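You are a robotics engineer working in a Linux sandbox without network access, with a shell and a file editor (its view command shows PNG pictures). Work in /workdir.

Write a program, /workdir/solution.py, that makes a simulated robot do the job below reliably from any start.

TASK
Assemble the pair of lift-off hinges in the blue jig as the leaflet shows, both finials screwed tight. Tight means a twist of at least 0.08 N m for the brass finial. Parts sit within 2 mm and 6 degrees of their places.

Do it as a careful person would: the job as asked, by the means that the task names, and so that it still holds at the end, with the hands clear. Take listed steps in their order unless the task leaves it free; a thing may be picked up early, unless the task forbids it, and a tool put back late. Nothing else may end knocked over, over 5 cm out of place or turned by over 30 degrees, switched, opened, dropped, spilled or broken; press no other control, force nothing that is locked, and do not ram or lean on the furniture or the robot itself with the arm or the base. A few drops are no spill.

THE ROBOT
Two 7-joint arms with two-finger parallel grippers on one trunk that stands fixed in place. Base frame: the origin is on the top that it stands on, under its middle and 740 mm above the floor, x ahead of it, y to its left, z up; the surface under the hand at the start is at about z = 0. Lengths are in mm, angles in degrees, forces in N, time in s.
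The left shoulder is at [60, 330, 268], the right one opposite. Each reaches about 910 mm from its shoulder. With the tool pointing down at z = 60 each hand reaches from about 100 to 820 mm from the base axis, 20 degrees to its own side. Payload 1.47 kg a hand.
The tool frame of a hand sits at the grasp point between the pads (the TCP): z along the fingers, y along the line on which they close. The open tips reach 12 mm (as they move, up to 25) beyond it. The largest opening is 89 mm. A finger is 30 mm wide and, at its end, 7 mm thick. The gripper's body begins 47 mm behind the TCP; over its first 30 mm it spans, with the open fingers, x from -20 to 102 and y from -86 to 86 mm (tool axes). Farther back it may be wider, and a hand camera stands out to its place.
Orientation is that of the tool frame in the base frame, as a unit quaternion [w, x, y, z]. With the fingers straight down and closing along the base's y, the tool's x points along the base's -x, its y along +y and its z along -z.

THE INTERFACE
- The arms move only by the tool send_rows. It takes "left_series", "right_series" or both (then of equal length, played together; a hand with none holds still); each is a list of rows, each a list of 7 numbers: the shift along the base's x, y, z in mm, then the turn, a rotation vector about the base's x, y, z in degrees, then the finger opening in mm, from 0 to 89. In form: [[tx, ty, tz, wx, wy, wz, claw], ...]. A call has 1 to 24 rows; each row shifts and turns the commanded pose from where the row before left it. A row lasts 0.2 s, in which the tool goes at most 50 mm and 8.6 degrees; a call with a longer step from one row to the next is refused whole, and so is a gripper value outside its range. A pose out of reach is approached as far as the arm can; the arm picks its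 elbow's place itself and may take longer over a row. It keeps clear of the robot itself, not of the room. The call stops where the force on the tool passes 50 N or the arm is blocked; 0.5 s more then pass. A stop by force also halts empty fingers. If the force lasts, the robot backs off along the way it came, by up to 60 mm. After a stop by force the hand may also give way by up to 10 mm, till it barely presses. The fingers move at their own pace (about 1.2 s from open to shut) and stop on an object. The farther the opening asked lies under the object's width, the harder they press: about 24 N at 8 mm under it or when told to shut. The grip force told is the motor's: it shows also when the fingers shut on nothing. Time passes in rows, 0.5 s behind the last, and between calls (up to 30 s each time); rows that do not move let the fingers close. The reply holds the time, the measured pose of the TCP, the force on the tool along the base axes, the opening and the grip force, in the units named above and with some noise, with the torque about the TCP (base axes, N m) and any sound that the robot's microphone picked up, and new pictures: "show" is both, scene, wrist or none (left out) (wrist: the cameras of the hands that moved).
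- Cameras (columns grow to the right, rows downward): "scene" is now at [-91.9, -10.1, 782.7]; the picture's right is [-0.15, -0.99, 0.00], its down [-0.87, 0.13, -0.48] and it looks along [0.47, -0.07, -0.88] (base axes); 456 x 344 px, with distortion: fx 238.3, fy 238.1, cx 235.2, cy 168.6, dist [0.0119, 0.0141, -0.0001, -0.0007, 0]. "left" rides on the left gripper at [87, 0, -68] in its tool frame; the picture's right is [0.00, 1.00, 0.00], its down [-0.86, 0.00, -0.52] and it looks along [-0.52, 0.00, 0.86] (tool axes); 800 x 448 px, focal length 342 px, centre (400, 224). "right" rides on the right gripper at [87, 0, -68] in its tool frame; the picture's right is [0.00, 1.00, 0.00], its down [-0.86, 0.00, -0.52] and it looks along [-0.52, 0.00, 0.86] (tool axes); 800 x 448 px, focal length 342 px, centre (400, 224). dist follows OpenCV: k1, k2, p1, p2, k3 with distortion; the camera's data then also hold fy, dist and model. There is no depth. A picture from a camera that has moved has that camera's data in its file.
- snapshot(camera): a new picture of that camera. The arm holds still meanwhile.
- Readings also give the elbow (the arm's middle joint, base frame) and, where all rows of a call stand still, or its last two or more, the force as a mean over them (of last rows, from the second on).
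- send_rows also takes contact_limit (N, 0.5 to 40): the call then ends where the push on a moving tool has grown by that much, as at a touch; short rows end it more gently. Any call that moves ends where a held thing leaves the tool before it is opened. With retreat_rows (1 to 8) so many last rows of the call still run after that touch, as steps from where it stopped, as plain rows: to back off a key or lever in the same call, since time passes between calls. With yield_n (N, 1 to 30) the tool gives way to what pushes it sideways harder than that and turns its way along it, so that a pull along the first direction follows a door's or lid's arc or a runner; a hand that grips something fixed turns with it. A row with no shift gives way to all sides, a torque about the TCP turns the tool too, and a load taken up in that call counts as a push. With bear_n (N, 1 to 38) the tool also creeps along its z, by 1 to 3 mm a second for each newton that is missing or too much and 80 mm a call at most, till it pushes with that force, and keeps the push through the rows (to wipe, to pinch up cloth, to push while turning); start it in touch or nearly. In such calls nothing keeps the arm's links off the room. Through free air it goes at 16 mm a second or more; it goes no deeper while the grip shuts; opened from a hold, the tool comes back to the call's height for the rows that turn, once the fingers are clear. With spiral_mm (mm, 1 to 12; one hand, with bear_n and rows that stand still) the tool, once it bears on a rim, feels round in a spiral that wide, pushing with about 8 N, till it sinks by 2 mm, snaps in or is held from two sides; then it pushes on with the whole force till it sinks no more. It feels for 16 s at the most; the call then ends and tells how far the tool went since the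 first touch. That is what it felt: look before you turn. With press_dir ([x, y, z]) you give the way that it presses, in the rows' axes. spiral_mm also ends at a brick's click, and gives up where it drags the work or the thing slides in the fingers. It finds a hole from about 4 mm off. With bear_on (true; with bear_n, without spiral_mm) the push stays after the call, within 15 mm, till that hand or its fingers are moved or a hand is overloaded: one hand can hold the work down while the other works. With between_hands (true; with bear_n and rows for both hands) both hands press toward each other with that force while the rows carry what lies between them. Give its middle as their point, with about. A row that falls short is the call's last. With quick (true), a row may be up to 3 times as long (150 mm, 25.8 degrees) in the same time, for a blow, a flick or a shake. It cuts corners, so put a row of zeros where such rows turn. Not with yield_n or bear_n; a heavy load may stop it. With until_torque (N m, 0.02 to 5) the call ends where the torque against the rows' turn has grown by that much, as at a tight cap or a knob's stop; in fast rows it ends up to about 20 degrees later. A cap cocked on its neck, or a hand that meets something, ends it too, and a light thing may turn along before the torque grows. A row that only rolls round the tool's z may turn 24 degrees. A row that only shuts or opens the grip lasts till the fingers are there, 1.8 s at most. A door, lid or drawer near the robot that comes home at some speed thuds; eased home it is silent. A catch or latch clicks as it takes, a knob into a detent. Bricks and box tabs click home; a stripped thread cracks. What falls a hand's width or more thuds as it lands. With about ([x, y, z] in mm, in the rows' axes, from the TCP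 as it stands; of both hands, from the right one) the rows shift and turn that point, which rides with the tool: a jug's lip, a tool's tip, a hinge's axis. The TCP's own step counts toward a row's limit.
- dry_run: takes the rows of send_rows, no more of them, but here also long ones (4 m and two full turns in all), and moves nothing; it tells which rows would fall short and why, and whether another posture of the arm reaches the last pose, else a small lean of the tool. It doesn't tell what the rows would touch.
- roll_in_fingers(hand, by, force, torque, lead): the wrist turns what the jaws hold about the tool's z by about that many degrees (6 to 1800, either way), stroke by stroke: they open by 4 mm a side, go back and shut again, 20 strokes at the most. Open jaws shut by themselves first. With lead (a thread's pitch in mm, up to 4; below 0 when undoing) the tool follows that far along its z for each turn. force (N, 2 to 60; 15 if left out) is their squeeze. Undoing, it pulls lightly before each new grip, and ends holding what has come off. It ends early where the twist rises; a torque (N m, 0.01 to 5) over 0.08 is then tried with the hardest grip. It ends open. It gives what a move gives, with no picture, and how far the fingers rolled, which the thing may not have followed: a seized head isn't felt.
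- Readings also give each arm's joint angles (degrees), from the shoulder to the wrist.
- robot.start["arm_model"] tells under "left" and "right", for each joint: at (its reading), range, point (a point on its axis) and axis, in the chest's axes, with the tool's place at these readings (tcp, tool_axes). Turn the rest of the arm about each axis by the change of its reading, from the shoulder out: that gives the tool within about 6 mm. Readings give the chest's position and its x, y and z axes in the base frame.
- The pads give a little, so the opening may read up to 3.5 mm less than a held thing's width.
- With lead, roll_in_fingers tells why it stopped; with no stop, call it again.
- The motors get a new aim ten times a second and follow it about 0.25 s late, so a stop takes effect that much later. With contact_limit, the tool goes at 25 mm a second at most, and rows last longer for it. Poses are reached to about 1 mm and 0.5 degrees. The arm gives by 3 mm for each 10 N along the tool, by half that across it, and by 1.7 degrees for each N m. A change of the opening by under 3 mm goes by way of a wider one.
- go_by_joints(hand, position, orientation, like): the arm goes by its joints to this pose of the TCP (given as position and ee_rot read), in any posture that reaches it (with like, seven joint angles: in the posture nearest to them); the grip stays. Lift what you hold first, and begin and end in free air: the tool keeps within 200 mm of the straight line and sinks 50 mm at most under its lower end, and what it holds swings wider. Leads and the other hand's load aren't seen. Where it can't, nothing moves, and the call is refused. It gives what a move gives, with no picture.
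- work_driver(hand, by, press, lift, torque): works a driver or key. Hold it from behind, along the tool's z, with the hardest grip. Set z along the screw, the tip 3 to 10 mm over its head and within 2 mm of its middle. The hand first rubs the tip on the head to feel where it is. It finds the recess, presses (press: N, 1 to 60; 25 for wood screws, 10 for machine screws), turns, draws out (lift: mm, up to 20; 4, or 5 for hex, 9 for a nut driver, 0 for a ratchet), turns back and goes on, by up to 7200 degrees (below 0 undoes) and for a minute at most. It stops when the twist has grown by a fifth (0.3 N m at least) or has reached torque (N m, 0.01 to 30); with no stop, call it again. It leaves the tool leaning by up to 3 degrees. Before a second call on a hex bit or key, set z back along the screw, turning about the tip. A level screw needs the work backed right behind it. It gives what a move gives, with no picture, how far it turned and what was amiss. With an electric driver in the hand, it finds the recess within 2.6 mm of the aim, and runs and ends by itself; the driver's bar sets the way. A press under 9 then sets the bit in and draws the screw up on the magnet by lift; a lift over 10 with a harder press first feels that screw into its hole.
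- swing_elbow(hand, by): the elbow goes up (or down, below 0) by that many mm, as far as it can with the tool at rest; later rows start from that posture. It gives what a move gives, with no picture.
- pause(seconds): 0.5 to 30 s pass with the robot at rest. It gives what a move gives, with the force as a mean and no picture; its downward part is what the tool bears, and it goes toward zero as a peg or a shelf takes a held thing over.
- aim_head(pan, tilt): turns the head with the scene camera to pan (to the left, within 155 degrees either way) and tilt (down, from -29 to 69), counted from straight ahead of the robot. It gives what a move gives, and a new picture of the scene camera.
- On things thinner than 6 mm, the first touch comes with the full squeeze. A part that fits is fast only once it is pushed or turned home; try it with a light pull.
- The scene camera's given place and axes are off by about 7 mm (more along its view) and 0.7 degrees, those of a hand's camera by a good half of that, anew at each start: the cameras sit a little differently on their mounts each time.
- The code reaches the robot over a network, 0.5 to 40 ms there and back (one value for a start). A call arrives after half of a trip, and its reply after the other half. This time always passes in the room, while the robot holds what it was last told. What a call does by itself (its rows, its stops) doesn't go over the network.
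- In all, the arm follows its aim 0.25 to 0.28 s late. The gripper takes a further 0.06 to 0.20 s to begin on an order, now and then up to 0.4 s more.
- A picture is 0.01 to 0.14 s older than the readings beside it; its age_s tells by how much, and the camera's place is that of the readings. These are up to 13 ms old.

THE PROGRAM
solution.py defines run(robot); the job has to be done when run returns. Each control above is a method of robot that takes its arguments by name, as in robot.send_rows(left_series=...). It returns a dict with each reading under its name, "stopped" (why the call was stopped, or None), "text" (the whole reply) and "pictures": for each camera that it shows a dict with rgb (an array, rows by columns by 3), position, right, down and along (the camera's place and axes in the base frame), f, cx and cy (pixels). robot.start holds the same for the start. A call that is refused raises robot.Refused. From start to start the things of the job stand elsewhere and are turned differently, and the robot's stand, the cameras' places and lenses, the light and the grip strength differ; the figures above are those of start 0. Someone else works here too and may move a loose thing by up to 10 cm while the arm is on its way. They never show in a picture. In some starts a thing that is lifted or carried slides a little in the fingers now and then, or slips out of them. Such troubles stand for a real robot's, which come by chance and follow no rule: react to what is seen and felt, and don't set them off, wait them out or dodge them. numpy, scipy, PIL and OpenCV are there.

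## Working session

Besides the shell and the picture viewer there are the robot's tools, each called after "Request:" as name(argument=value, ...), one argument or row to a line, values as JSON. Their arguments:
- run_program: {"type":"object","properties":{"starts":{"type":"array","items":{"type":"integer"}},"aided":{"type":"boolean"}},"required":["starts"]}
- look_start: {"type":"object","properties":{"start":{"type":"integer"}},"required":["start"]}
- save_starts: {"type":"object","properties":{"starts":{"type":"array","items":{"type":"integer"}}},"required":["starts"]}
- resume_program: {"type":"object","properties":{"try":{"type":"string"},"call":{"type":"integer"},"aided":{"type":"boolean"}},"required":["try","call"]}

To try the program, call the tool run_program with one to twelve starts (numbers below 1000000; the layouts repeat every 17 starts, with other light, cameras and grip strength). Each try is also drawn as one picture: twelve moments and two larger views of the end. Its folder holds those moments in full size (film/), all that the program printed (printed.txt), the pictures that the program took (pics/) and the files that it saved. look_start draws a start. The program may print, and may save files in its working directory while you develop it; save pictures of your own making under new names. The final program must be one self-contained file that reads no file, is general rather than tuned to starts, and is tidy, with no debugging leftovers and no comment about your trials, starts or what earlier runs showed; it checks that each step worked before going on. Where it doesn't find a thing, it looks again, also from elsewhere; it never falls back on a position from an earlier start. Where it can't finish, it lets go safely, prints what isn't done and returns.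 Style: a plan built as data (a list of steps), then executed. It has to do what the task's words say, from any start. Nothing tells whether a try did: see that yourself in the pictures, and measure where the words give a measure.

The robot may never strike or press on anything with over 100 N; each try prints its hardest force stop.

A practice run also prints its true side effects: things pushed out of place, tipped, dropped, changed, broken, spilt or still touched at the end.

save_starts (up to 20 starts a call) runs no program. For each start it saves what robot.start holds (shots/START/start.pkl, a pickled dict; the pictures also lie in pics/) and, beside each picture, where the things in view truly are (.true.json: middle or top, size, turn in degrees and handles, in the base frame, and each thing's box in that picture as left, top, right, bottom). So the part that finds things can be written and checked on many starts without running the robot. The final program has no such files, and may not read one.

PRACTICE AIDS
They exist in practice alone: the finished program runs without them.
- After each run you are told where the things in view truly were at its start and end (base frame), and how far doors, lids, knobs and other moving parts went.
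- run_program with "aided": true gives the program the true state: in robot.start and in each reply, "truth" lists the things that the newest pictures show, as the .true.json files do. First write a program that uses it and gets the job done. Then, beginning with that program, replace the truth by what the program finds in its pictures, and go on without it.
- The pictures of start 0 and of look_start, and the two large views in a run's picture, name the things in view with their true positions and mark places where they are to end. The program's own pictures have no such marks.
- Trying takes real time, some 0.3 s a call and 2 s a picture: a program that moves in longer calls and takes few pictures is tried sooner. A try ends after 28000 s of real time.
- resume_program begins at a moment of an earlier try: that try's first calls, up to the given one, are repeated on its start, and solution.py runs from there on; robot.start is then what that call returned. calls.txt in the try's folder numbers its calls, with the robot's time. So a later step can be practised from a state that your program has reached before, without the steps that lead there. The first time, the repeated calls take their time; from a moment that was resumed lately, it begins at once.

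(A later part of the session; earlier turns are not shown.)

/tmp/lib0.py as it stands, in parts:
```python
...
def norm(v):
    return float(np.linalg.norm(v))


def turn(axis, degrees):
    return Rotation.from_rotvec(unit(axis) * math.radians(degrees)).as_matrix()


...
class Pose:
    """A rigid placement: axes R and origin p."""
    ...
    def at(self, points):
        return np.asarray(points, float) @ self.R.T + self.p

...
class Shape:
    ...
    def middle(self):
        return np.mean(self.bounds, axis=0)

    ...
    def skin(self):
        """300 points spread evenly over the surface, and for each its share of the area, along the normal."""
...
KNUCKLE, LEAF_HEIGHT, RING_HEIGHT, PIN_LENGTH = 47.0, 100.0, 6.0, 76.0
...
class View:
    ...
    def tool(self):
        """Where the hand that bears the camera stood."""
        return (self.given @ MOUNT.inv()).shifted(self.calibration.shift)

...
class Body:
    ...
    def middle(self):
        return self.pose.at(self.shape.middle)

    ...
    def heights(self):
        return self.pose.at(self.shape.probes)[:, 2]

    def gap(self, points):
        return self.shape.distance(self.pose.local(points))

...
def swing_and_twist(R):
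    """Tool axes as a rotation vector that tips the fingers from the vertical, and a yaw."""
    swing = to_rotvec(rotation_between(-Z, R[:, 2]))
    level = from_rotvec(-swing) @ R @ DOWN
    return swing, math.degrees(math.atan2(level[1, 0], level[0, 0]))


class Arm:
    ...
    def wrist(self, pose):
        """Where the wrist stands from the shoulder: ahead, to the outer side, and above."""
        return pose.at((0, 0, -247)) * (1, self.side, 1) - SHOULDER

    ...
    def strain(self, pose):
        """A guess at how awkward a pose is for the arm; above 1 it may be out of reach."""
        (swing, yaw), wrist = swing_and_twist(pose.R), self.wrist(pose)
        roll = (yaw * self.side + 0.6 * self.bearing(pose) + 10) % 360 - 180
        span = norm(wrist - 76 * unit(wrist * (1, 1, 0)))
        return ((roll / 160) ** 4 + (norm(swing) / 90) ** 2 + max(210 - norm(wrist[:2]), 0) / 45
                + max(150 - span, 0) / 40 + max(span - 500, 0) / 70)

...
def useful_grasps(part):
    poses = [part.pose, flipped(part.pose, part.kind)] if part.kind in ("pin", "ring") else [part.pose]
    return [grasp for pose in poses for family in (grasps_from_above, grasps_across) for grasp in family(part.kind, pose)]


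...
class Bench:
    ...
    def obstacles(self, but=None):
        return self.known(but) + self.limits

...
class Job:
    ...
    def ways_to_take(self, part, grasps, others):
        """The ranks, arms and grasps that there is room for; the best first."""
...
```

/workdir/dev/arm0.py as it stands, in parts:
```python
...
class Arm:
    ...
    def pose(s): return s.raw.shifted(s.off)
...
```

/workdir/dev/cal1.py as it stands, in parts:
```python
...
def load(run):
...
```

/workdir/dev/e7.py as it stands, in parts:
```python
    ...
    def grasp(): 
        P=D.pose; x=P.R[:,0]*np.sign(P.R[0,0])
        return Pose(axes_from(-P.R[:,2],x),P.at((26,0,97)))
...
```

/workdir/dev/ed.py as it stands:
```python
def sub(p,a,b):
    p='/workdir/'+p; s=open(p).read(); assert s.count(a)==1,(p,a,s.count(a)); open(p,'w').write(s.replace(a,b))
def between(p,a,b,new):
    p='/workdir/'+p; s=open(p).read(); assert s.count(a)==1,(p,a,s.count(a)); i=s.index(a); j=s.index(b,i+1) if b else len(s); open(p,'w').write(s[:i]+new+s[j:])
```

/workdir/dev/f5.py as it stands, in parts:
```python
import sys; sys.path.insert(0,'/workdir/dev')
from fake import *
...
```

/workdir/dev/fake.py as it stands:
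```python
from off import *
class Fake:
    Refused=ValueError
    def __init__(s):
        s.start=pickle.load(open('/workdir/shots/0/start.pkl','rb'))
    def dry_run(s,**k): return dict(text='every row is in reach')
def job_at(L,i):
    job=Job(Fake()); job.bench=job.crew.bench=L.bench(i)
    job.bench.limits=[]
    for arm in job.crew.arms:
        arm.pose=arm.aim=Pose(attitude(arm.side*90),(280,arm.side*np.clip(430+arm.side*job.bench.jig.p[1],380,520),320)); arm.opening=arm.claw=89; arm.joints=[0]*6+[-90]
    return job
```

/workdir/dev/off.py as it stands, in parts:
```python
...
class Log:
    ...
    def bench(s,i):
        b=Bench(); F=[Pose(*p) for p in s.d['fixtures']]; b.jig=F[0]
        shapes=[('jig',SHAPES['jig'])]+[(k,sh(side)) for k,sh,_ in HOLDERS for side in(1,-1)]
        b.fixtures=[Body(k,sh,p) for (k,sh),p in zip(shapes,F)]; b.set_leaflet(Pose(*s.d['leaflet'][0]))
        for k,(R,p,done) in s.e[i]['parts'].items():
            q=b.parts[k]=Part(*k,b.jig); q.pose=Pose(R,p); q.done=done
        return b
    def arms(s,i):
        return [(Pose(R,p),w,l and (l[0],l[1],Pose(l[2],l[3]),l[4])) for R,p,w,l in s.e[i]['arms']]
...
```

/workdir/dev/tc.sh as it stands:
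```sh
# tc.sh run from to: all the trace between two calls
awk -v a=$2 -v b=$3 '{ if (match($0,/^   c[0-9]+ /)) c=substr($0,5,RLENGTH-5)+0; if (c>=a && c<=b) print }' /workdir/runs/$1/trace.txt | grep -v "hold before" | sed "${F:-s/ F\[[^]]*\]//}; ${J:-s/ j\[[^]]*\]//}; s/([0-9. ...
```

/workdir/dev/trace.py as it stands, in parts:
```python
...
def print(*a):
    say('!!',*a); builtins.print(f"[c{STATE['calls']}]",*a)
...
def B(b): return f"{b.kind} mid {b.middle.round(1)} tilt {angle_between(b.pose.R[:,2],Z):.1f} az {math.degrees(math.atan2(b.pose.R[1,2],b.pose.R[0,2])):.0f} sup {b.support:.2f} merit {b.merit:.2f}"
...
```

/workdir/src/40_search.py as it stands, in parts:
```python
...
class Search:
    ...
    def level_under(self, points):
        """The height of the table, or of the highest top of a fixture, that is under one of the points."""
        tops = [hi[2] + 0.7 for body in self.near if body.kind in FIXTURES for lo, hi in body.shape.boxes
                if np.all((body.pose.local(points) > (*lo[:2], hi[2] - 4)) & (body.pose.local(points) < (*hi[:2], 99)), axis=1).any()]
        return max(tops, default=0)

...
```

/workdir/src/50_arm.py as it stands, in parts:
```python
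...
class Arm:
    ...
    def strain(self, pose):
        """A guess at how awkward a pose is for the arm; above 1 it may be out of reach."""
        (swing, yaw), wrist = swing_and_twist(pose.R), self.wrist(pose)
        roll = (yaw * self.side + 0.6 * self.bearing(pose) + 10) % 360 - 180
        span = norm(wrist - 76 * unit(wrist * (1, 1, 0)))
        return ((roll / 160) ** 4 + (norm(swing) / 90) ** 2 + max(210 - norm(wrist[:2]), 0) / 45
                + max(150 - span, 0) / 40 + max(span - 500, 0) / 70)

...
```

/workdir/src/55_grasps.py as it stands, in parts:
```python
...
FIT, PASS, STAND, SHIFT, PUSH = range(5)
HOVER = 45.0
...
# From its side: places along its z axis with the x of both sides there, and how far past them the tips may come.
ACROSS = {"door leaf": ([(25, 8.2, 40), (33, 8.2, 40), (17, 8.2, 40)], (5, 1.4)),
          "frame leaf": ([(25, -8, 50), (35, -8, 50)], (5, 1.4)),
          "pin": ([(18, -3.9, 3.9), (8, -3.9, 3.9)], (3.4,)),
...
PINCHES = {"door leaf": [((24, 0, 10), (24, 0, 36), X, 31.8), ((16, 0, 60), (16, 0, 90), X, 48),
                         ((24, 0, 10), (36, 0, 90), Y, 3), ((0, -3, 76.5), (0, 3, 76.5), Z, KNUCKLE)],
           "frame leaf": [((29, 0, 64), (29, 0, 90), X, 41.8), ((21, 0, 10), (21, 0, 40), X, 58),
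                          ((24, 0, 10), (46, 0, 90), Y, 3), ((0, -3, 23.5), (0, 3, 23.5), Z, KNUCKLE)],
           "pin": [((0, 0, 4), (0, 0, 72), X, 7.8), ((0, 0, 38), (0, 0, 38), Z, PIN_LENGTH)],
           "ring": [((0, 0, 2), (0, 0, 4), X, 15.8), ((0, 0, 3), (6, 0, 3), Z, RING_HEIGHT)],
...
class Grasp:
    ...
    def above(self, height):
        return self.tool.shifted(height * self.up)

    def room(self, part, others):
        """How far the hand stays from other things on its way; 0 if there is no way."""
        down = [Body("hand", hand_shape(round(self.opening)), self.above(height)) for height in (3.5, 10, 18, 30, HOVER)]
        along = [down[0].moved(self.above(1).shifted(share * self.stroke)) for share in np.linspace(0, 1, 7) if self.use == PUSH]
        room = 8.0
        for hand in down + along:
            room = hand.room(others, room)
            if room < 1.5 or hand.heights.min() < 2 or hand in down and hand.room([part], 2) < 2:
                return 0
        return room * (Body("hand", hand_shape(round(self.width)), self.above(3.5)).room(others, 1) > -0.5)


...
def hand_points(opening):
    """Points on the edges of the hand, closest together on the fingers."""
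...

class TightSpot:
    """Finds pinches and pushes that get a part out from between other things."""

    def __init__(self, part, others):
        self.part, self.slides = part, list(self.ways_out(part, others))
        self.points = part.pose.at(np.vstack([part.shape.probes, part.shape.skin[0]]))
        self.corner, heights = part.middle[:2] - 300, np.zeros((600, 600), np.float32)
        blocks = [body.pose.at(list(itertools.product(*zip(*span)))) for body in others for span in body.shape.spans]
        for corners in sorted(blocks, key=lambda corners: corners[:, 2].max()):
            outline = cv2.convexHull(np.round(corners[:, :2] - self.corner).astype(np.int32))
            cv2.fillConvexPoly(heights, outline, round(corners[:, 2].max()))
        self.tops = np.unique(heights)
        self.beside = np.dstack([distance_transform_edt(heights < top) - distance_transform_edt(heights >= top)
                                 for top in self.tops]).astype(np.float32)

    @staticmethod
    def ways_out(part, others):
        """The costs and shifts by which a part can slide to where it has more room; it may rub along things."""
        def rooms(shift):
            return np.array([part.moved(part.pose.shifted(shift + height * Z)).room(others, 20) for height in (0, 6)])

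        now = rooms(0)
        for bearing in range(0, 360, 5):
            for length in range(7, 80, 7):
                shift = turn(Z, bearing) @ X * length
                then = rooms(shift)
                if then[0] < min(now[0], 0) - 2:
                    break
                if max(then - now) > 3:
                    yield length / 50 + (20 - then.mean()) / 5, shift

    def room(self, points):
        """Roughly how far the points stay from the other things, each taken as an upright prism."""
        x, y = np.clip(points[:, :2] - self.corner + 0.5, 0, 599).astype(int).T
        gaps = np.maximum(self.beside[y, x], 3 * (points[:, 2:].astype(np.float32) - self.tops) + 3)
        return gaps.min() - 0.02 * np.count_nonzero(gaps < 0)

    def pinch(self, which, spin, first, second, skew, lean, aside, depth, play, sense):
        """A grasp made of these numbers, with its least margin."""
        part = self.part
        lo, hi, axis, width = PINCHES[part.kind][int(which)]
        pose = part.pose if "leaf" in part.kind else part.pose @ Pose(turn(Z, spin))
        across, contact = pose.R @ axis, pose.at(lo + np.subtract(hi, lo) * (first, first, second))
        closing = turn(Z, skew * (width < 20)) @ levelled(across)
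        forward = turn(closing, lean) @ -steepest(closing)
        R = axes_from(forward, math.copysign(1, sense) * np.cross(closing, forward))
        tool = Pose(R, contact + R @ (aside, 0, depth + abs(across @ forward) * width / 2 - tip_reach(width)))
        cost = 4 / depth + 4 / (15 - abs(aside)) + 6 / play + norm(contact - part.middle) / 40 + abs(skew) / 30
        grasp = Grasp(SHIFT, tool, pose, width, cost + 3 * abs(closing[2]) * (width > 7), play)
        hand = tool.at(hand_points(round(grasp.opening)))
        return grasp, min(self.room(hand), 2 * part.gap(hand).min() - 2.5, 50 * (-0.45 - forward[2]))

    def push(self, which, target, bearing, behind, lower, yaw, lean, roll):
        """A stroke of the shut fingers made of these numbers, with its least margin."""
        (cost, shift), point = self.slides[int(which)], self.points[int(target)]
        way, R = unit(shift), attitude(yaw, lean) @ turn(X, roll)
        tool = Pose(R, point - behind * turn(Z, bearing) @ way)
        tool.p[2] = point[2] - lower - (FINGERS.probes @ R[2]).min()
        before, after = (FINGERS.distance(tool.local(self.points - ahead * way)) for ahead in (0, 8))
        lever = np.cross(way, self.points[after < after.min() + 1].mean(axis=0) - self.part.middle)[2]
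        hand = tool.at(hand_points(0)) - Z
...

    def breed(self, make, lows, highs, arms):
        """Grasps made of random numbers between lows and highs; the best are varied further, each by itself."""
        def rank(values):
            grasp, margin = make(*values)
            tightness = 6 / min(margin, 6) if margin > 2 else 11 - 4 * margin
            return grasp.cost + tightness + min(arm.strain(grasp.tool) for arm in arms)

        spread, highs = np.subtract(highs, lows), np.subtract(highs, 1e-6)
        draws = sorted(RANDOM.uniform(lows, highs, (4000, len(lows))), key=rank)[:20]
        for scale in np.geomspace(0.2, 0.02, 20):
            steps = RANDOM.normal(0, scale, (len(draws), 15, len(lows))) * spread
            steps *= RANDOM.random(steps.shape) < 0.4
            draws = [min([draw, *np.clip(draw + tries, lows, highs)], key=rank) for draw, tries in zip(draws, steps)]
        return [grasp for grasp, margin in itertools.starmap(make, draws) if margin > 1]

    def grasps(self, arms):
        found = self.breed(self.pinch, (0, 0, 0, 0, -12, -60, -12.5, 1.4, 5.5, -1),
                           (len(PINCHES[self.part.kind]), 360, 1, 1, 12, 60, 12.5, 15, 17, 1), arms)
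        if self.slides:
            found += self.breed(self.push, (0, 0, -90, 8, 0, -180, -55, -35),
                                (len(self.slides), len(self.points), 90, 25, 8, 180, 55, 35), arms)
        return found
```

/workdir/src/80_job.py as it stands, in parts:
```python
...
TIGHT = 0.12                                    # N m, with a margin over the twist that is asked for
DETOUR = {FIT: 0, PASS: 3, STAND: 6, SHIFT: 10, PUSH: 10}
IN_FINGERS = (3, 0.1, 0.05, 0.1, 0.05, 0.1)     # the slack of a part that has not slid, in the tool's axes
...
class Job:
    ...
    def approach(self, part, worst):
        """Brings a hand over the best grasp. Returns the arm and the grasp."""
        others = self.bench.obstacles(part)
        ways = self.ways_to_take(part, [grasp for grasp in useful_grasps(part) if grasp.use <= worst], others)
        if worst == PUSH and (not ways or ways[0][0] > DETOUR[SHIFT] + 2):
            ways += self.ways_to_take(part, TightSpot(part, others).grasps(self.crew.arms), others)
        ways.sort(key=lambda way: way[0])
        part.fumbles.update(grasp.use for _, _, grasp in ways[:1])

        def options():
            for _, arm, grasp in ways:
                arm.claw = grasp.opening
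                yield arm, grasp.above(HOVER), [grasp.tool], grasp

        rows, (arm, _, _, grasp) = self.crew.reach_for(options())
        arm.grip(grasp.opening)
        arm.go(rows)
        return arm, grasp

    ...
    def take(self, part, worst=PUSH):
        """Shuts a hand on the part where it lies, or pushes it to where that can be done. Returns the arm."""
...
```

```bash
cd /workdir && J='s/xx//' W=150 sh dev/tc.sh 028_start39 355 372 | grep -v "view [0-9]*$\|judge\|spot"; cd dev; cat > h6.py <<'E'
from fake import *
L=Log('028_start39'); job=job_at(L,46); part=job.bench.parts['door leaf',-1]; print(B(part))
others=job.bench.obstacles(part); a=job.crew.arms[1]
for r,arm,g in job.ways_to_take(part,useful_grasps(part),others):
    if arm is a: sw,tw=swing_and_twist(g.tool.R); print(round(r,1),g.use,g.tool.p.round(),'yaw',round(tw*a.side%360),'lean',sw.round(),'wrist',a.wrist(g.tool).round(),'strain',round(arm.strain(g.tool),2))
E
python3 h6.py; python3 -c "
import pickle,numpy as np
s=pickle.load(open('/workdir/shots/0/start.pkl','rb')); m=s['arm_model']
print(type(m), m.keys()); print(m['right'])" | cut -c1-1500
```

```text
recognise True door leaf mid [ 169.8 -427.6 5.7] tilt 90.0 az 45 | true [169, -428, 5] yaw 136.0 tilt 90 
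recognise True finial mid [271.2 -65.1 12.7] tilt 0.1 az 5 | true [401, -329, 13] yaw 118.0 tilt 0 
recognise True finial mid [ 401. -328.9 13.7] tilt 0.1 az 157 | true [401, -329, 13] yaw 118.0 tilt 0 
- take
dry: row 7: the arm would meet the robot's body; short by 16.0 mm and 5.0 degrees; no clear posture reaches the las
dry: row 7: the arm would meet the robot's body; short by 21.0 mm and 7.0 degrees; no clear posture reaches the las
dry: row 8: the arm would meet the robot's body; short by 25.0 mm and 8.0 degrees; no clear posture reaches the las
c359 r n1 p[ 295.2 -326. 186.1] y255 l20 e[-3.2 0.1 -3.9] w88.8 j[-16, -58, 33, 165, 9, 65, 76] 
c361 r n23 p[ 276.9 -502.4 318. ] y90 l0 e[-3.1 -2.1 -2. ] w88.8 j[19, -54, -35, 134, -28, 94, -95] 
dry: row 15: the arm would meet the robot's body; short by 3.0 mm and 3.0 degrees; no clear posture reaches the las
dry: row 19: joint 2, 7 at its end; short by 12.0 mm and 7.0 degrees; no clear posture reaches the last pose from h
dry: row 16: the arm would meet the robot's body; short by 25.0 mm and 6.0 degrees; no clear posture reaches the la
dry: row 15: joint 2, 7 at its end; short by 8.0 mm and 5.0 degrees; no clear posture reaches the last pose from he
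dry: row 7: the arm would meet the robot's body; short by 5.0 mm and 1.0 degrees; no clear posture reaches the last
dry: row 9: joint 2, 7 at its end; short by 5.0 mm and 6.0 degrees; no clear posture reaches the last pose from her
c369 r n1 p[ 276.9 -502.3 317.9] y90 l0 e[-3.1 -2. -2.1] w63.9 j[20, -54, -35, 134, -28, 94, -95] 
c370 r n22 p[ 204.9 -425. 71.5] y224 l30 e[-0.6 0.5 -0.4] w63.9 j[-14, -17, -25, 162, -3, 64, 10] 
approach right use 3 cost 2.2 open 64 stroke None room 6.9 
c372 r n6 p[ 204.2 -425.9 42.9] y224 l30 e[-1.2 -0.2 -2. ] w63.9 j[-13, -10, -26, 163, -1, 56, 8] 7 
door leaf mid [ 176.7 -425.1    5.3] tilt 90.1 az 47 sup 0.00 merit 0.00
7.9 1 [ 154. -438.   25.] yaw 313 lean [-0.  0.  0.] wrist [ 94. 107.   4.] strain 3.82
8.1 1 [ 148. -444.   25.] yaw 313 lean [-0.  0.  0.] wrist [ 89. 113.   4.] strain 3.76
8.1 1 [ 159. -432.   25.] yaw 313 lean [-0.  0.  0.] wrist [100. 102.   4.] strain 3.87
8.6 1 [ 154. -438.   28.] yaw 313 lean [ 11. -10.   0.] wrist [ 51. 154.  -2.] strain 2.84
8.8 1 [ 154. -438.   28.] yaw 133 lean [ 11. -10.   0.] wrist [ 51. 154.  -2.] strain 2.75
8.9 1 [ 154. -438.   28.] yaw 313 lean [-11.  10.   0.] wrist [138.  61.  -2.] strain 3.65
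9.1 1 [ 148. -444.   28.] yaw 313 lean [-11.  10.   0.] wrist [132.  67.  -2.] strain 3.74
9.6 1 [ 143. -450.   28.] yaw 313 lean [-11.  10.   0.] wrist [127.  73.  -2.] strain 3.82
<class 'dict'> dict_keys(['left', 'right'])
{'at': [77.36, -36.36, -44.37, 122.37, -24.59, 85.79, -138.92], 'range': [[-175.0, 175.0], [-116.0, 118.0], [-175.0, 175.0], [-3.0, 181.0], [-175.0, 175.0], [-95.0, 178.0], [-175.0, 175.0]], 'point': [[60.0, -330.0, 0.0], [60.0, -330.0, 0.0], [22.0, -499.5, 236.0], [64.4, -478.0, 258.2], [347.1, -274.6, 303.5], [347.1, -274.6, 303.5], [404.5, -224.7, 206.5]], 'axis': [[0.0, 0.0, 1.0], [-0.9758, 0.2188, 0.0], [-0.1297, -0.5785, 0.8053], [-0.5743, 0.7059, 0.4145], [0.7522, 0.6549, -0.0732], [-0.6567, 0.7541, -0.0006], [0.0006, -0.0003, -1.0]], 'slides': [False, False, False, False, False, False, False], 'tcp': [404.5, -224.8, 56.7], 'tool_axes': [[-1.0, 0.0005, -0.0006], [0.0005, 1.0, -0.0003], [0.0006, -0.0003, -1.0]]}
```

```bash
cd /workdir && python3 - <<'E'
import sys; sys.path.insert(0,'/workdir/dev')
from ed import *
f='src/55_grasps.py'
between(f,'class TightSpot:','    def pinch(self','''class TightSpot:
    """Finds pinches and pushes that get a part out from between other things, or from where the arms reach it badly."""

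    def __init__(self, part, others, arms):
        self.part, self.arms, self.points = part, arms, part.pose.at(np.vstack([part.shape.probes, part.shape.skin[0]]))
        self.slanted = [body for body in others if body.kind == "leaflet"]
        self.corner, heights = part.middle[:2] - 300, np.zeros((600, 600), np.float32)
        blocks = [body.pose.at(list(itertools.product(*zip(*span))))
                  for body in others if body not in self.slanted for span in body.shape.spans]
        for corners in sorted(blocks, key=lambda corners: corners[:, 2].max()):
            outline = cv2.convexHull(np.round(corners[:, :2] - self.corner).astype(np.int32))
            cv2.fillConvexPoly(heights, outline, round(corners[:, 2].max()))
        self.tops = np.unique(heights)
        self.beside = np.dstack([distance_transform_edt(heights < top) - distance_transform_edt(heights >= top)
                                 for top in self.tops]).astype(np.float32)
        plain = [grasp for grasp in useful_grasps(part) if grasp.room(part, [])]
        self.hands = [(grasp.tool, grasp.above(2).at(hand_points(round(grasp.opening)))) for grasp in plain[::len(plain) // 8 + 1]]
        self.slides = list(self.ways_out())

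    def room(self, points):
        """Roughly how far the points stay from the other things, all but the leaflet taken as upright prisms."""
        x, y = np.clip(points[:, :2] - self.corner + 0.5, 0, 599).astype(int).T
        gaps = np.maximum(self.beside[y, x], 3 * (points[:, 2:].astype(np.float32) - self.tops) + 3).min(axis=1)
        gaps = np.min([gaps, *(body.gap(points) for body in self.slanted)], axis=0)
        return gaps.min() - 0.02 * np.count_nonzero(gaps < 0)

    def strain(self, tool):
        return min(arm.strain(tool) for arm in self.arms)

    def awkwardness(self, move):
        """How hard the part would be to take after this move; 0 is easy."""
        plain = [np.clip(5 - self.room(move.at(points)), 0, 12) / 3 + min(self.strain(move @ tool), 4) for tool, points in self.hands]
        return min(plain, default=0) + max(20 - self.room(move.at(self.points) + 6 * Z), 0) / 6

    def ways_out(self):
        """The costs and shifts of pushes that leave the part easier to take. Things beside its way may turn it aside."""
        now, least = self.awkwardness(Pose()), min(self.room(self.points), 0) - 1.5
        dodges = sorted(itertools.product((0, 1.5, -1.5, 3, -3), (0, 2, -2, 4, -4)), key=norm)
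        for bearing in range(0, 360, 10):
            heading, dodged = turn(Z, bearing), np.zeros(2)
            for length in range(6, 100, 6):
                for dodge in dodged + dodges:
                    R = turn(Z, dodge[1])
                    move = Pose(R, self.part.middle - R @ self.part.middle + heading @ (length, dodge[0], 0))
                    if self.room(move.at(self.points)) > least:
                        break
                else:
                    break
                dodged, then = dodge, self.awkwardness(move)
                if now - then > 1.5 - 0.3 * self.part.failures:
                    yield length / 60 + norm(dodged) / 15 + then, heading @ X * length

''')
sub(f,'''    def breed(self, make, lows, highs, arms):''','''    def breed(self, make, lows, highs):''')
sub(f,"tightness + min(arm.strain(grasp.tool) for arm in arms)","tightness + self.strain(grasp.tool)")
between(f,'    def grasps(self, arms):',None,'''    def grasps(self):
        found = self.breed(self.pinch, (0, 0, 0, 0, -12, -60, -12.5, 1.4, 5.5, -1),
                           (len(PINCHES[self.part.kind]), 360, 1, 1, 12, 60, 12.5, 15, 17, 1))
        if self.slides:
            found += self.breed(self.push, (0, 0, -90, 8, 0, -180, -55, -35),
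                                (len(self.slides), len(self.points), 90, 25, 8, 180, 55, 35))
        return found
''')
sub(f,"((0, -3, 76.5), (0, 3, 76.5), Z, KNUCKLE)","((0, -6, 76.5), (0, 6, 76.5), Z, KNUCKLE)")
sub(f,"((0, -3, 23.5), (0, 3, 23.5), Z, KNUCKLE)","((0, -6, 23.5), (0, 6, 23.5), Z, KNUCKLE)")
sub(f,"for height in (3.5, 10, 18, 30, HOVER)]","for height in (1.8, 8, 18, 30, HOVER)]")
sub(f,"hand.heights.min() < 2 or hand in down","hand.heights.min() < 0.3 or hand in down")
sub(f,"(17, 8.2, 40)], (5, 1.4))","(17, 8.2, 40)], (5, 3, 1.4))")
sub(f,"(35, -8, 50)], (5, 1.4))","(35, -8, 50)], (5, 3, 1.4))")
sub('src/80_job.py',"TightSpot(part, others).grasps(self.crew.arms)","TightSpot(part, others, self.crew.arms).grasps()")
sub('src/80_job.py',"SHIFT: 10, PUSH: 10}","SHIFT: 10, PUSH: 12}")
sub('src/50_arm.py','''        return ((roll / 160) ** 4 + (norm(swing) / 90) ** 2 + max(210 - norm(wrist[:2]), 0) / 45
                + max(150 - span, 0) / 40 + max(span - 500, 0) / 70)''','''        strain = ((roll / 160) ** 4 + (norm(swing) / 90) ** 2 + max(210 - norm(wrist[:2]), 0) / 45
                  + max(150 - span, 0) / 40 + max(span - 500, 0) / 70)
        return strain + 3 * max(strain - 1.5, 0)''')
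sub('src/40_search.py',"tops = [hi[2] + 0.7 for body in self.near","tops = [round(hi[2] + 0.3) for body in self.near")
E
cd dev; cat > h3.py <<'E'
from fake import *
import sys
for spec in sys.argv[1:]:
    run,i,kind,side=spec.split(','); i=int(i); L=Log(run)
    job=job_at(L,i); part=job.bench.parts[kind,int(side)]; print(spec,B(part)[:-20])
    others=job.bench.obstacles(part)
    t=time.time(); T=TightSpot(part,others,job.crew.arms); print(' now',round(T.awkwardness(Pose()),1),len(T.hands),len(T.slides),[(round(float(c),1),s.round()[:2].tolist()) for c,s in sorted(T.slides,key=lambda s:s[0])[:4]],round(time.time()-t))
    G=T.grasps(); ways=job.ways_to_take(part,G+useful_grasps(part),others)
    print(' bred',[sum(g.use==u for g in G) for u in (SHIFT,PUSH)],'with room',[len({id(g) for _,_,g in ways if g.use==u}) for u in range(5)],round(time.time()-t))
    seen=set()
    for r,arm,g in ways:
        if id(g) in seen or sum(1 for s in seen if s==g.use): continue
        seen.add(g.use); sw,tw=swing_and_twist(g.tool.R)
        print('  ',round(r,1),arm.name,'use',g.use,'w',g.width,'open',round(g.opening),g.tool.p.round(),'lean',round(norm(sw)),'cost',round(g.cost,1),'strain',round(arm.strain(g.tool),1),'room',round(g.room(part,others),1),g.stroke,flush=True)
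E
export OMP_NUM_THREADS=1 OPENBLAS_NUM_THREADS=1; python3 h3.py "028_start41,13,door leaf,1" "028_start41,17,door leaf,1" "028_start41,24,door leaf,1" "028_start41,110,door leaf,1" > /tmp/o1 & sleep 2; python3 h3.py "028_start39,46,door leaf,-1" "028_start42,13,finial,-1" "028_start43,13,door leaf,1" "028_start43,17,door leaf,-1" > /tmp/o2; wait; cat /tmp/o1 /tmp/o2 | cut -c1-170
```

```text
028_start41,13,door leaf,1 door leaf mid [396.3 211.5  10.2] tilt 88.2 az 115
 now 4.6 7 30 [(2.8, [-0.0, -90.0]), (2.8, [-0.0, -84.0]), (2.9, [-0.0, -96.0]), (3.1, [-0.0, -78.0])] 2
 bred [19, 16] with room [0, 0, 0, 18, 12] 48
   14.6 left use 3 w 31.8 open 39 [396. 193.  31.] lean 26 cost 2.7 strain 0.1 room 4.1 None
   17.8 left use 4 w 0 open 0 [394. 267.  37.] lean 33 cost 4.4 strain 0.1 room 6.8 [ -0. -94.   0.]
028_start41,17,door leaf,1 door leaf mid [395.1 223.9   5.8] tilt 89.9 az 113
 now 6.2 6 13 [(6.1, [-0.0, -96.0]), (6.3, [-0.0, -90.0]), (6.4, [-10.0, -59.0]), (6.4, [-0.0, -84.0])] 1
 bred [12, 14] with room [0, 0, 0, 12, 11] 49
   15.4 left use 3 w 47.0 open 54 [398. 254.  33.] lean 6 cost 2.8 strain 0.6 room 4.2 None
   22.1 left use 4 w 0 open 0 [390. 284.  41.] lean 30 cost 8.2 strain 0.3 room 6.2 [  -0. -100.    0.]
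028_start41,24,door leaf,1 door leaf mid [398.4 223.6   5.6] tilt 90.1 az 110
 now 6.3 6 8 [(6.2, [-9.0, -53.0]), (6.2, [-8.0, -47.0]), (6.3, [-0.0, -96.0]), (6.5, [-0.0, -90.0])] 1
 bred [12, 13] with room [0, 0, 0, 12, 10] 49
   15.0 left use 3 w 47.0 open 64 [399. 252.  31.] lean 2 cost 2.2 strain 0.6 room 3.4 None
   21.8 left use 4 w 0 open 0 [393. 278.  36.] lean 32 cost 8.1 strain 0.1 room 5.1 [ -0. -94.   0.]
028_start41,110,door leaf,1 door leaf mid [398.4 223.4   6.4] tilt 89.9 az 110
 now 5.5 7 0 [] 2
 bred [0, 0] with room [0, 0, 0, 0, 0] 16
028_start39,46,door leaf,-1 door leaf mid [ 176.7 -425.1    5.3] tilt 90.1 az 47
 now 4.7 6 172 [(1.2, [33.0, -57.0]), (1.2, [21.0, -56.0]), (1.2, [23.0, -62.0]), (1.2, [11.0, -65.0])] 3
 bred [20, 18] with room [0, 16, 0, 14, 0] 49
   11.2 left use 1 w 31.8 open 44 [ 154. -438.   26.] lean 15 cost 1.3 strain 4.8 room 8.0 None
   14.1 right use 3 w 47.0 open 55 [ 210. -420.   30.] lean 22 cost 2.5 strain 0.1 room 4.7 None
028_start42,13,finial,-1 finial mid [ 444.7 -337.5    8.3] tilt 90.0 az 23
 now 8.6 1 2 [(7.6, [-32.0, -27.0]), (7.6, [-34.0, -12.0])] 1
 bred [5, 15] with room [0, 0, 0, 5, 15] 44
   14.7 right use 3 w 16.6 open 29 [ 434. -343.   27.] lean 7 cost 2.2 strain 0.8 room 5.0 None
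   22.9 right use 4 w 0 open 0 [ 468. -344.   32.] lean 41 cost 9.4 strain 0.2 room 8.0 [-37.59 -13.68   0.  ]
028_start43,13,door leaf,1 door leaf mid [268.8  81.6   9.7] tilt 87.5 az -67
 now 4.0 8 153 [(0.4, [-23.0, -8.0]), (0.4, [-21.0, -12.0]), (0.4, [-18.0, -15.0]), (0.5, [-17.0, -6.0])] 3
 bred [20, 19] with room [0, 4, 0, 20, 6] 44
   7.1 right use 1 w 31.8 open 44 [260. 123.  30.] lean 13 cost 1.6 strain 0.0 room 3.5 None
   13.4 right use 3 w 47.0 open 64 [257.  48.  29.] lean 30 cost 2.0 strain 0.1 room 8.0 None
   17.3 left use 4 w 0 open 0 [251.  89.  38.] lean 6 cost 4.1 strain 0.0 room 8.0 [-33.42 -39.83   0.  ]
028_start43,17,door leaf,-1 door leaf mid [393.1 -58.6   9.7] tilt 94.4 az -46
 now 2.4 6 121 [(0.4, [10.0, 6.0]), (0.4, [11.0, 4.0]), (0.4, [12.0, 2.0]), (0.4, [12.0, 0.0])] 3
 bred [20, 20] with room [0, 0, 0, 20, 10] 44
   13.6 right use 3 w 48 open 65 [412. -78.  21.] lean 0 cost 1.9 strain 0.1 room 6.6 None
   16.9 right use 4 w 0 open 0 [380.   2.  33.] lean 17 cost 2.8 strain 0.0 room 4.1 [ 17.79 -48.86   0.  ]
```

```bash
cd /workdir && wc -l src/*.py && cat src/60_bench.py src/70_crew.py
```

```text
  237 src/10_geometry.py
  107 src/20_shapes.py
  227 src/30_vision.py
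  117 src/40_search.py
  148 src/50_arm.py
  240 src/55_grasps.py
  159 src/60_bench.py
  166 src/70_crew.py
  440 src/80_job.py
 1841 total


# ---------------------------------------------------------------- what stands on the table

# A part's place in the jig: its yaw at the left station, its height, and how far above that it begins to enter.
PLACES = {"frame leaf": (90, 10, 18), "pin": (0, 22, 35), "ring": (0, 57, 41), "door leaf": (-90, 10, 35),
          "finial": (0, 105, 4)}
# Where a part is first looked for, on the jig's left: its yaw, its middle, and how far round that it may lie.
STORES = {"frame leaf": (90, (20, 239, 58), 0), "pin": (0, (-85, 195, 46), 0), "ring": (0, (-85, 240, 27), 75),
          "door leaf": (0, (0, 240, 5), 720), "finial": (0, (0, 240, 13), 720)}
LOOSE = ("finial", "door leaf")
HOLDERS = (("rack", rack_shape, (20, 280, 0)), ("block", block_shape, (-85, 240, 0)))
LEAFLET_MIDDLE, LEAFLET_LEAN = (230, 0, 134), 29.5
PATCH = vec(-290, -470, 0), vec(190, 470, 0)      # the corners of this job's patch of the table, from the jig
CONVINCING = 0.42                                 # the least merit at which a part counts as found


def name_of(kind, side):
    return f"{HANDS[side < 0]} {kind}"


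class Part(Body):
    def __init__(self, kind, side, jig):
        (yaw, height, self.entry), (store_yaw, store, self.scatter) = PLACES[kind], STORES[kind]
        self.side, self.goal = side, jig @ Pose(turn(Z, side * yaw), (0, side * STATION, height))
        self.store = jig @ Pose(turn(Z, side * store_yaw), vec(1, side, 1) * store) @ Pose(None, -SHAPES[kind].middle)
        super().__init__(kind, SHAPES[kind], self.store)
        self.name = name_of(kind, side)
        self.sure, self.done = False, False      # whether its pose is known, and whether it is assembled
        self.failures, self.misses = 0, 0        # how often a step with it went wrong, and how often it did not enter
        self.fumbles = collections.Counter()     # how often each sort of grasp was tried where it lies

    def off_goal(self):
        """How far it is from its place: aside and in height (mm), and in angle (degrees)."""
        shift = self.middle - self.goal.at(self.shape.middle)
        angles = [angle_between(self.pose.R[:, i], self.goal.R[:, i]) for i in ((0, 2) if "leaf" in self.kind else (2,))]
        return norm(shift[:2]), shift[2], min(angles[0], 180 - angles[0]) if self.kind in ("pin", "ring") else max(angles)


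class Bench:
    def __init__(self):
        self.table = Body("table", solid([((-100, -700, -40), (700, 700, 0))]), Pose())
        self.posts = [Body("robot", solid(rods=[(0, 70, 50), (0, 350, 42)]), Pose())]
        self.posts += [Body("robot", solid(rods=[(0, 14, 65), (0, 330, 51)]), Pose(None, (60, side * 330, 0))) for side in (1, -1)]
        self.jig, self.fixtures, self.leaflet, self.limits, self.parts = Pose(None, (300, 0, 0)), [], [], [], {}

    def known(self, but=None):
        return [*self.posts, *self.fixtures, *self.leaflet, *(part for part in self.parts.values() if part is not but)]

    def obstacles(self, but=None):
        return self.known(but) + self.limits

    def hinges(self):
        """The two hinges as they will stand in the end."""
        return [part.moved(part.goal) for part in self.parts.values()]

    def set_leaflet(self, pose):
        self.leaflet = [Body("leaflet", solid([((0, -212, -6), (170, 212, 297))]), pose)]

    def glimpse_jig(self, view):
        """Finds the jig roughly. The leaflet behind it, the wall and the neighbours' patches are kept clear of."""
        search = Search("jig", [view], self.posts)
        for spot in search.spots((100, -500, 12), (600, 500, 12), 5)[:1]:
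            pose = search.standing(spot, (30, 30), 80, np.eye(3))[0]
            self.jig = Pose(pose.R, pose.p * (1, 1, 0))
            R = self.jig.R @ turn(Y, LEAFLET_LEAN)
            self.set_leaflet(Pose(R, self.jig.at(LEAFLET_MIDDLE) - R @ SHAPES["leaflet"].middle))
            zones = [((700, -700, 0), (800, 700, 500))]
            for side in (1, -1):
                zones += [((-100, pose.p[1] + side * PATCH[1][1], 0), (700, side * 900, 45)),
                          ((-100, side * 700, 0), (700, side * 900, 200))]
            self.limits = [Body("limit", solid([zone]), Pose()) for zone in zones]
            return True
        return False

    def measure_fixtures(self, views):
        """Fits the jig, the racks and the blocks, and with them the hand cameras' places on their mounts."""
        layout = [("jig", SHAPES["jig"], vec(0, 0, 0))]
        layout += [(kind, shape(side), place * vec(1, side, 1)) for kind, shape, place in HOLDERS for side in (1, -1)]
        plates, calibrations = Shape(), list(dict.fromkeys(view.calibration for view in views))
        for _, shape, place in layout:
            plates.box(*(shape.boxes[0] + place), "top")

        def fitted(pose, mounts, reaches):
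            for calibration, mount in zip(calibrations, mounts):
                calibration.mount = mount
            whole = Body("jig", plates, Pose(pose.R, pose.p * (1, 1, 0)), FLAT)
            fit([whole], views, reaches, calibrations=calibrations, spacing=5)
            bodies = [Body(kind, shape, whole.pose @ Pose(None, place), np.divide(FLAT, 5)) for kind, shape, place in layout]
            fit(bodies, views, (3, 2, 2), calibrations=calibrations, spacing=3)
            return np.mean([body.support for body in bodies]), bodies, [calibration.mount for calibration in calibrations]

        rough = Search("jig", views, self.posts).standing(self.jig.at(SHAPES["jig"].middle), (40, 40), 10, self.jig.R)[0]
        best = fitted(rough, np.zeros((2, 6)), (16, 12, 8, 6, 4))
        for shift in (5 * Y, -5 * Y, 5 * X, -5 * X, 12 * Y, -12 * Y):
            again = fitted(best[1][0].pose.shifted(shift), np.divide(best[2], 2), (12, 8, 6, 4))
            best = max(best, again, key=lambda result: result[0])
        support, self.fixtures, _ = fitted(best[1][0].pose, best[2], (3,))
        self.jig = self.fixtures[0].pose
        if support < 0.55:
            raise Trouble("the pictures do not show the jig clearly")

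    def measure_leaflet(self, views, scene):
        search = Search("leaflet", [scene, *views], self.posts)
        poses = search.standing(self.jig.at(LEAFLET_MIDDLE), (110, 220), 20, self.jig.R @ turn(Y, LEAFLET_LEAN))
        sheets = [Body("leaflet", search.shape, pose, (10, 10, 0.3, 1, 0.05, 2)) for pose in poses[:3]]
        for sheet in sheets:
            fit([sheet], views, (20, 14, 8, 4, 2), spacing=5)
        self.set_leaflet(max(sheets, key=lambda sheet: sheet.support).pose)

    def list_parts(self, views):
        self.parts = {}
        for kind in PLACES:
            for side in (1, -1):
                part = self.parts[kind, side] = Part(kind, side, self.jig)
                part.sure = self.recognise(part, views, [] if part.scatter else [part.store], part.middle, part.scatter)
            left, right = self.parts[kind, 1], self.parts[kind, -1]
            if left.middle[1] < right.middle[1]:
                left.pose, left.sure, right.pose, right.sure = right.pose, right.sure, left.pose, left.sure

    def measure_hinge(self, side, views, screens=()):
        """Fits what is assembled at a station, where it has a little play. Returns how far its top part stands aside."""
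        stack = [part for part in self.parts.values() if part.side == side and part.done]
        if not stack:
            return np.zeros(3)
        bodies = [part.moved(part.pose, (0.5, 0.5, 0.01, 0.01, 0.01, 1)) for part in stack]
        fit(bodies, views, (6, 4, 2, 2), [*self.fixtures[:1], *screens], spacing=1.5)
        shown = [body.pose.p - part.goal.p for part, body in zip(stack, bodies) if body.support > 0.45 and part.kind != "ring"]
        aside = ([stack[-1].pose.p - stack[-1].goal.p] + shown)[-1] * (1, 1, 0)
        for part in stack:
            part.pose = part.goal.shifted(aside)
        return aside

    def review(self, views):
        """Finds all the loose parts anew."""
        for part in self.parts.values():
            if part.scatter and not part.done:
                part.sure = self.recognise(part, views, [part.pose], part.middle, 130)

    def recognise(self, part, views, guesses, centre, reach):
        """Seeks the part at the guessed poses, and by its colour within reach of centre. Tells whether it is found."""
        known, found = self.known(part), []
        for pose in guesses:
            middle = pose.at(part.shape.middle)
            body = Search(part.kind, views, known, middle).confirm(pose, (1, 1, 1, 0.5, 0.5, 1))
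            if body.merit > CONVINCING and norm(body.middle - middle) < 5:
                found.append((body.merit + 0.03, body))
                centre, reach = middle, min(reach, 1.5 * np.ptp(part.shape.bounds, axis=0).max()) * (middle[2] < 40)
        lo, hi = np.maximum(centre - reach, self.jig.p + PATCH[0]), np.minimum(centre + reach, self.jig.p + PATCH[1])
        for bottom, top in ((3, 51), (57, 123)) if reach else ():
            for spot in Search(part.kind, views, known).spots((*lo[:2], bottom), (*hi[:2], top))[:4]:
                body = Search(part.kind, views, known, spot).part_at(spot)
                found.append((body.merit, body))
            if any(merit > CONVINCING for merit, _ in found):
                break
        merit, body = max(found, key=lambda pair: pair[0], default=(0, None))
        if merit > CONVINCING:
            part.pose = body.pose
        return merit > CONVINCING


# ---------------------------------------------------------------- both arms: getting about, and looking

# The views over one half of the patch: the point looked at from the jig, the TCP's height, its yaw and its lean.
OVERVIEW = (((-40, 300), 280, 90, 25), ((-10, 130), 175, 50, 12), ((-30, 230), 170, 135, 10),
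            ((-70, 200), 280, 180, 15), ((-50, 60), 260, 215, 15), ((-20, 300), 190, 255, 20))


def viewpoint(target, R, height):
    """The tool's pose, with these axes and at this height, from which its camera looks at target."""
    sight, eye = R @ MOUNT.R @ vec(0, -0.15, 1), R @ MOUNT.p
    return Pose(R, target - eye + sight * (height + eye[2] - target[2]) / sight[2])


def hidden_share(part, eye, screens):
    points = part.pose.at(part.shape.skin[0][:30])
    return np.any([body.shape.hides(body.pose.local(points), body.pose.local(eye)) for body in screens], axis=0).mean()


class Crew:
    def __init__(self, robot, bench):
        self.robot, self.bench = robot, bench
        self.arms = [Arm(robot, name) for name in HANDS]

    def other(self, arm):
        return self.arms[arm is self.arms[0]]

    def holder(self, part):
        return next((arm for arm in self.arms if arm.load is part), None)

    def room(self, arm, pose, enough=15.0):
        """How far the hand and its load would stay from everything else."""
        others = self.bench.obstacles(arm.load) + self.other(arm).bodies(self.other(arm).pose)[:1]
        return min(body.room(others, enough) for body in arm.bodies(pose))

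    def raised(self, arm, pose):
        """The pose, lifted till hand and load pass over all that stands on the table."""
        tops = [part.heights.max() for part in self.bench.parts.values() if not self.holder(part)]
        lowest = min(body.heights.min() for body in arm.bodies(pose))
        return pose.shifted(max(max([110, *tops]) + 18 - lowest, 0) * Z)

    def route(self, arm, goal, beyond=()):
        """Rows that go up, over and down to goal, from where the arm can also reach the poses beyond; or None."""
        start, end = self.raised(arm, arm.aim), self.raised(arm, goal)
        hub, margin = vec(300, arm.side * 130, 290), min(10, self.room(arm, start) - 1)
        for vias, other_way in itertools.product(([], [Pose(start.R, hub), Pose(end.R, hub)]), (False, True)):
            legs = [start, *vias, end, goal, *beyond]
            up, over, down, further = (arm.sweep(legs[:count], other_way=other_way)
                                       for count in (1, 2 + len(vias), 3 + len(vias), None))
            if all(self.room(arm, pose, 10) >= margin for pose in over[len(up):]) and arm.can_follow(further):
                return down
        return None

    def ready(self, arm):
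        """Lifts the hand over everything; empty fingers open, out of the camera's sight."""
        above = self.raised(arm, arm.aim)
        if above.p[2] > arm.aim.p[2] + 3:
            arm.move(above, 25)
        if not arm.load and arm.claw < 85:
            arm.grip(89)

    def park(self, arm):
        """Takes the hand up and out to its side, and eases the arm there."""
        place = Pose(attitude(arm.side * 90), (280, arm.side * np.clip(430 + arm.side * self.bench.jig.p[1], 380, 520), 320))
        if norm(arm.aim.step_to(place)) > 30:
            self.ready(arm)
            arm.follow(self.route(arm, place) or arm.sweep([arm.aim.shifted(max(300 - arm.aim.p[2], 0) * Z)]))
        if norm(arm.aim.step_to(place)) > 30 or np.abs(np.subtract(arm.joints, EASY_JOINTS)).max() > 60:
            arm.unwind(place)

    def make_way_for(self, arm):
        if not self.other(arm).load:
            self.park(self.other(arm))

    def reach_for(self, options):
        """The rows to the first of the options (arm, goal, poses beyond, ...) that can be reached, and that option."""
        for option in itertools.islice(options, 40):
            arm, goal, beyond = option[:3]
            self.make_way_for(arm)
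            rows = self.route(arm, goal, beyond)
            if rows:
                return rows, option
        raise Stuck("no arm finds a way there")

    def scene(self):
        """Pictures of the head's camera: as it stands, and then turned to other sides."""
        yield View(self.robot.snapshot(camera="scene")["pictures"]["scene"], Calibration())
        for pan in (0, 25, -25):
            yield View(self.robot.aim_head(pan=pan, tilt=58)["pictures"]["scene"], Calibration())

    def overview(self, veer=0.0):
        views = []
        for arm in self.arms:
            self.park(self.other(arm))
            self.ready(arm)
            for (x, y), height, yaw, lean in OVERVIEW:
                pose = viewpoint(self.bench.jig.at((x, y * arm.side, 10)), attitude((yaw - veer) * arm.side, lean), height)
                rows = self.route(arm, pose.shifted(max(200 - norm(arm.wrist(pose)[:2]), 0) * X))
                if rows:
                    arm.follow(rows)
                    views.append(arm.look())
        return views

    def look_round(self, part, count=3):
        """Near views of the place where the part is thought to be, from different sides."""
        target, known = part.middle, self.bench.known(part)
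        arm = min(self.arms, key=lambda arm: norm(arm.wrist(Pose(DOWN, target))) + 0.1 * norm(arm.aim.p - target))
        self.make_way_for(arm)
        self.ready(arm)
        options, views = [], []
        for yaw, lean, height in itertools.product(range(0, 360, 30), (-15, 0, 20), (100, 165, 230)):
            pose = viewpoint(target, attitude(yaw, lean), height)
            eye = pose.at(MOUNT.p)
            cost = arm.strain(pose) + abs(norm(eye - target) - 150) / 120 + 2 * hidden_share(part, eye, known)
            options.append((cost, pose, eye - target))

        def rank(option):
            return option[0] + sum(max(2 - angle_between(option[2], view.camera.p - target) / 22, 0) for view in views)

        for _ in range(count):
            rows, _ = self.reach_for((arm, pose, []) for _, pose, _ in sorted(options, key=rank) if self.room(arm, pose) >= 15)
            arm.follow(rows)
            views.append(arm.look())
        return views

    def side_poses(self, holder):
        """Poses from which the other hand sees a held part, best along the line on which the fingers shut."""
        arm, part, options = self.other(holder), holder.load, []
        screens = [body for body in self.bench.known(part) if body.gap(part.middle) < 120] + holder.bodies(holder.pose)[:1]
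        own_sight = unit(holder.pose.at(MOUNT.p) - part.middle)
        for bearing, slope, roll, distance in itertools.product(range(0, 360, 20), (45, 60), range(0, 360, 45), (140, 180)):
            R = turn(Z, bearing) @ turn(Y, slope) @ attitude(roll)
            pose = Pose(R, part.middle - R @ (55, 0, distance))
            cost, eye = arm.strain(pose), pose.at(MOUNT.p)
            if cost < 1.2:
                sight = unit(eye - part.middle)
                cost += 3 * hidden_share(part, eye, screens) + (sight @ own_sight) ** 2 - 0.6 * abs(sight @ holder.pose.R[:, 1])
                options.append((cost + distance / 200 + 0.2 * part.failures * RANDOM.random(), pose))
        return (pose for _, pose in sorted(options, key=lambda option: option[0]) if self.room(arm, pose, 18) >= 18)

    def side_view(self, holder):
        arm = self.other(holder)
        self.ready(arm)
        arm.follow(self.reach_for((arm, pose, []) for pose in self.side_poses(holder))[0])
        view = arm.look()
        self.park(arm)
        return view

    def find(self, part):
        """Looks for a part where it was last, then round there, then all over the patch."""
        part.sure = self.find_near(part, 130)
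        for veer in (0, 25):
            if not part.sure and self.bench.recognise(part, self.overview(veer), [], part.middle, 1000):
                part.sure = self.find_near(part, 40)
        if not part.sure:
            raise Trouble(f"the {part.name} is nowhere to be seen")

    def find_near(self, part, reach):
        views, guesses = self.look_round(part), [part.pose]
        if norm((part.pose.p - part.goal.p)[:2]) < 30:
            aside = self.bench.measure_hinge(part.side, views, [part])
            guesses += [part.goal.shifted(aside + height * Z) for height in range(0, min(part.entry, 18) + 1, 4)]
        if norm((part.pose.p - part.store.p)[:2]) < 30 and not part.scatter:
            guesses.append(part.store)
        return self.bench.recognise(part, views, guesses, part.middle, reach)
```

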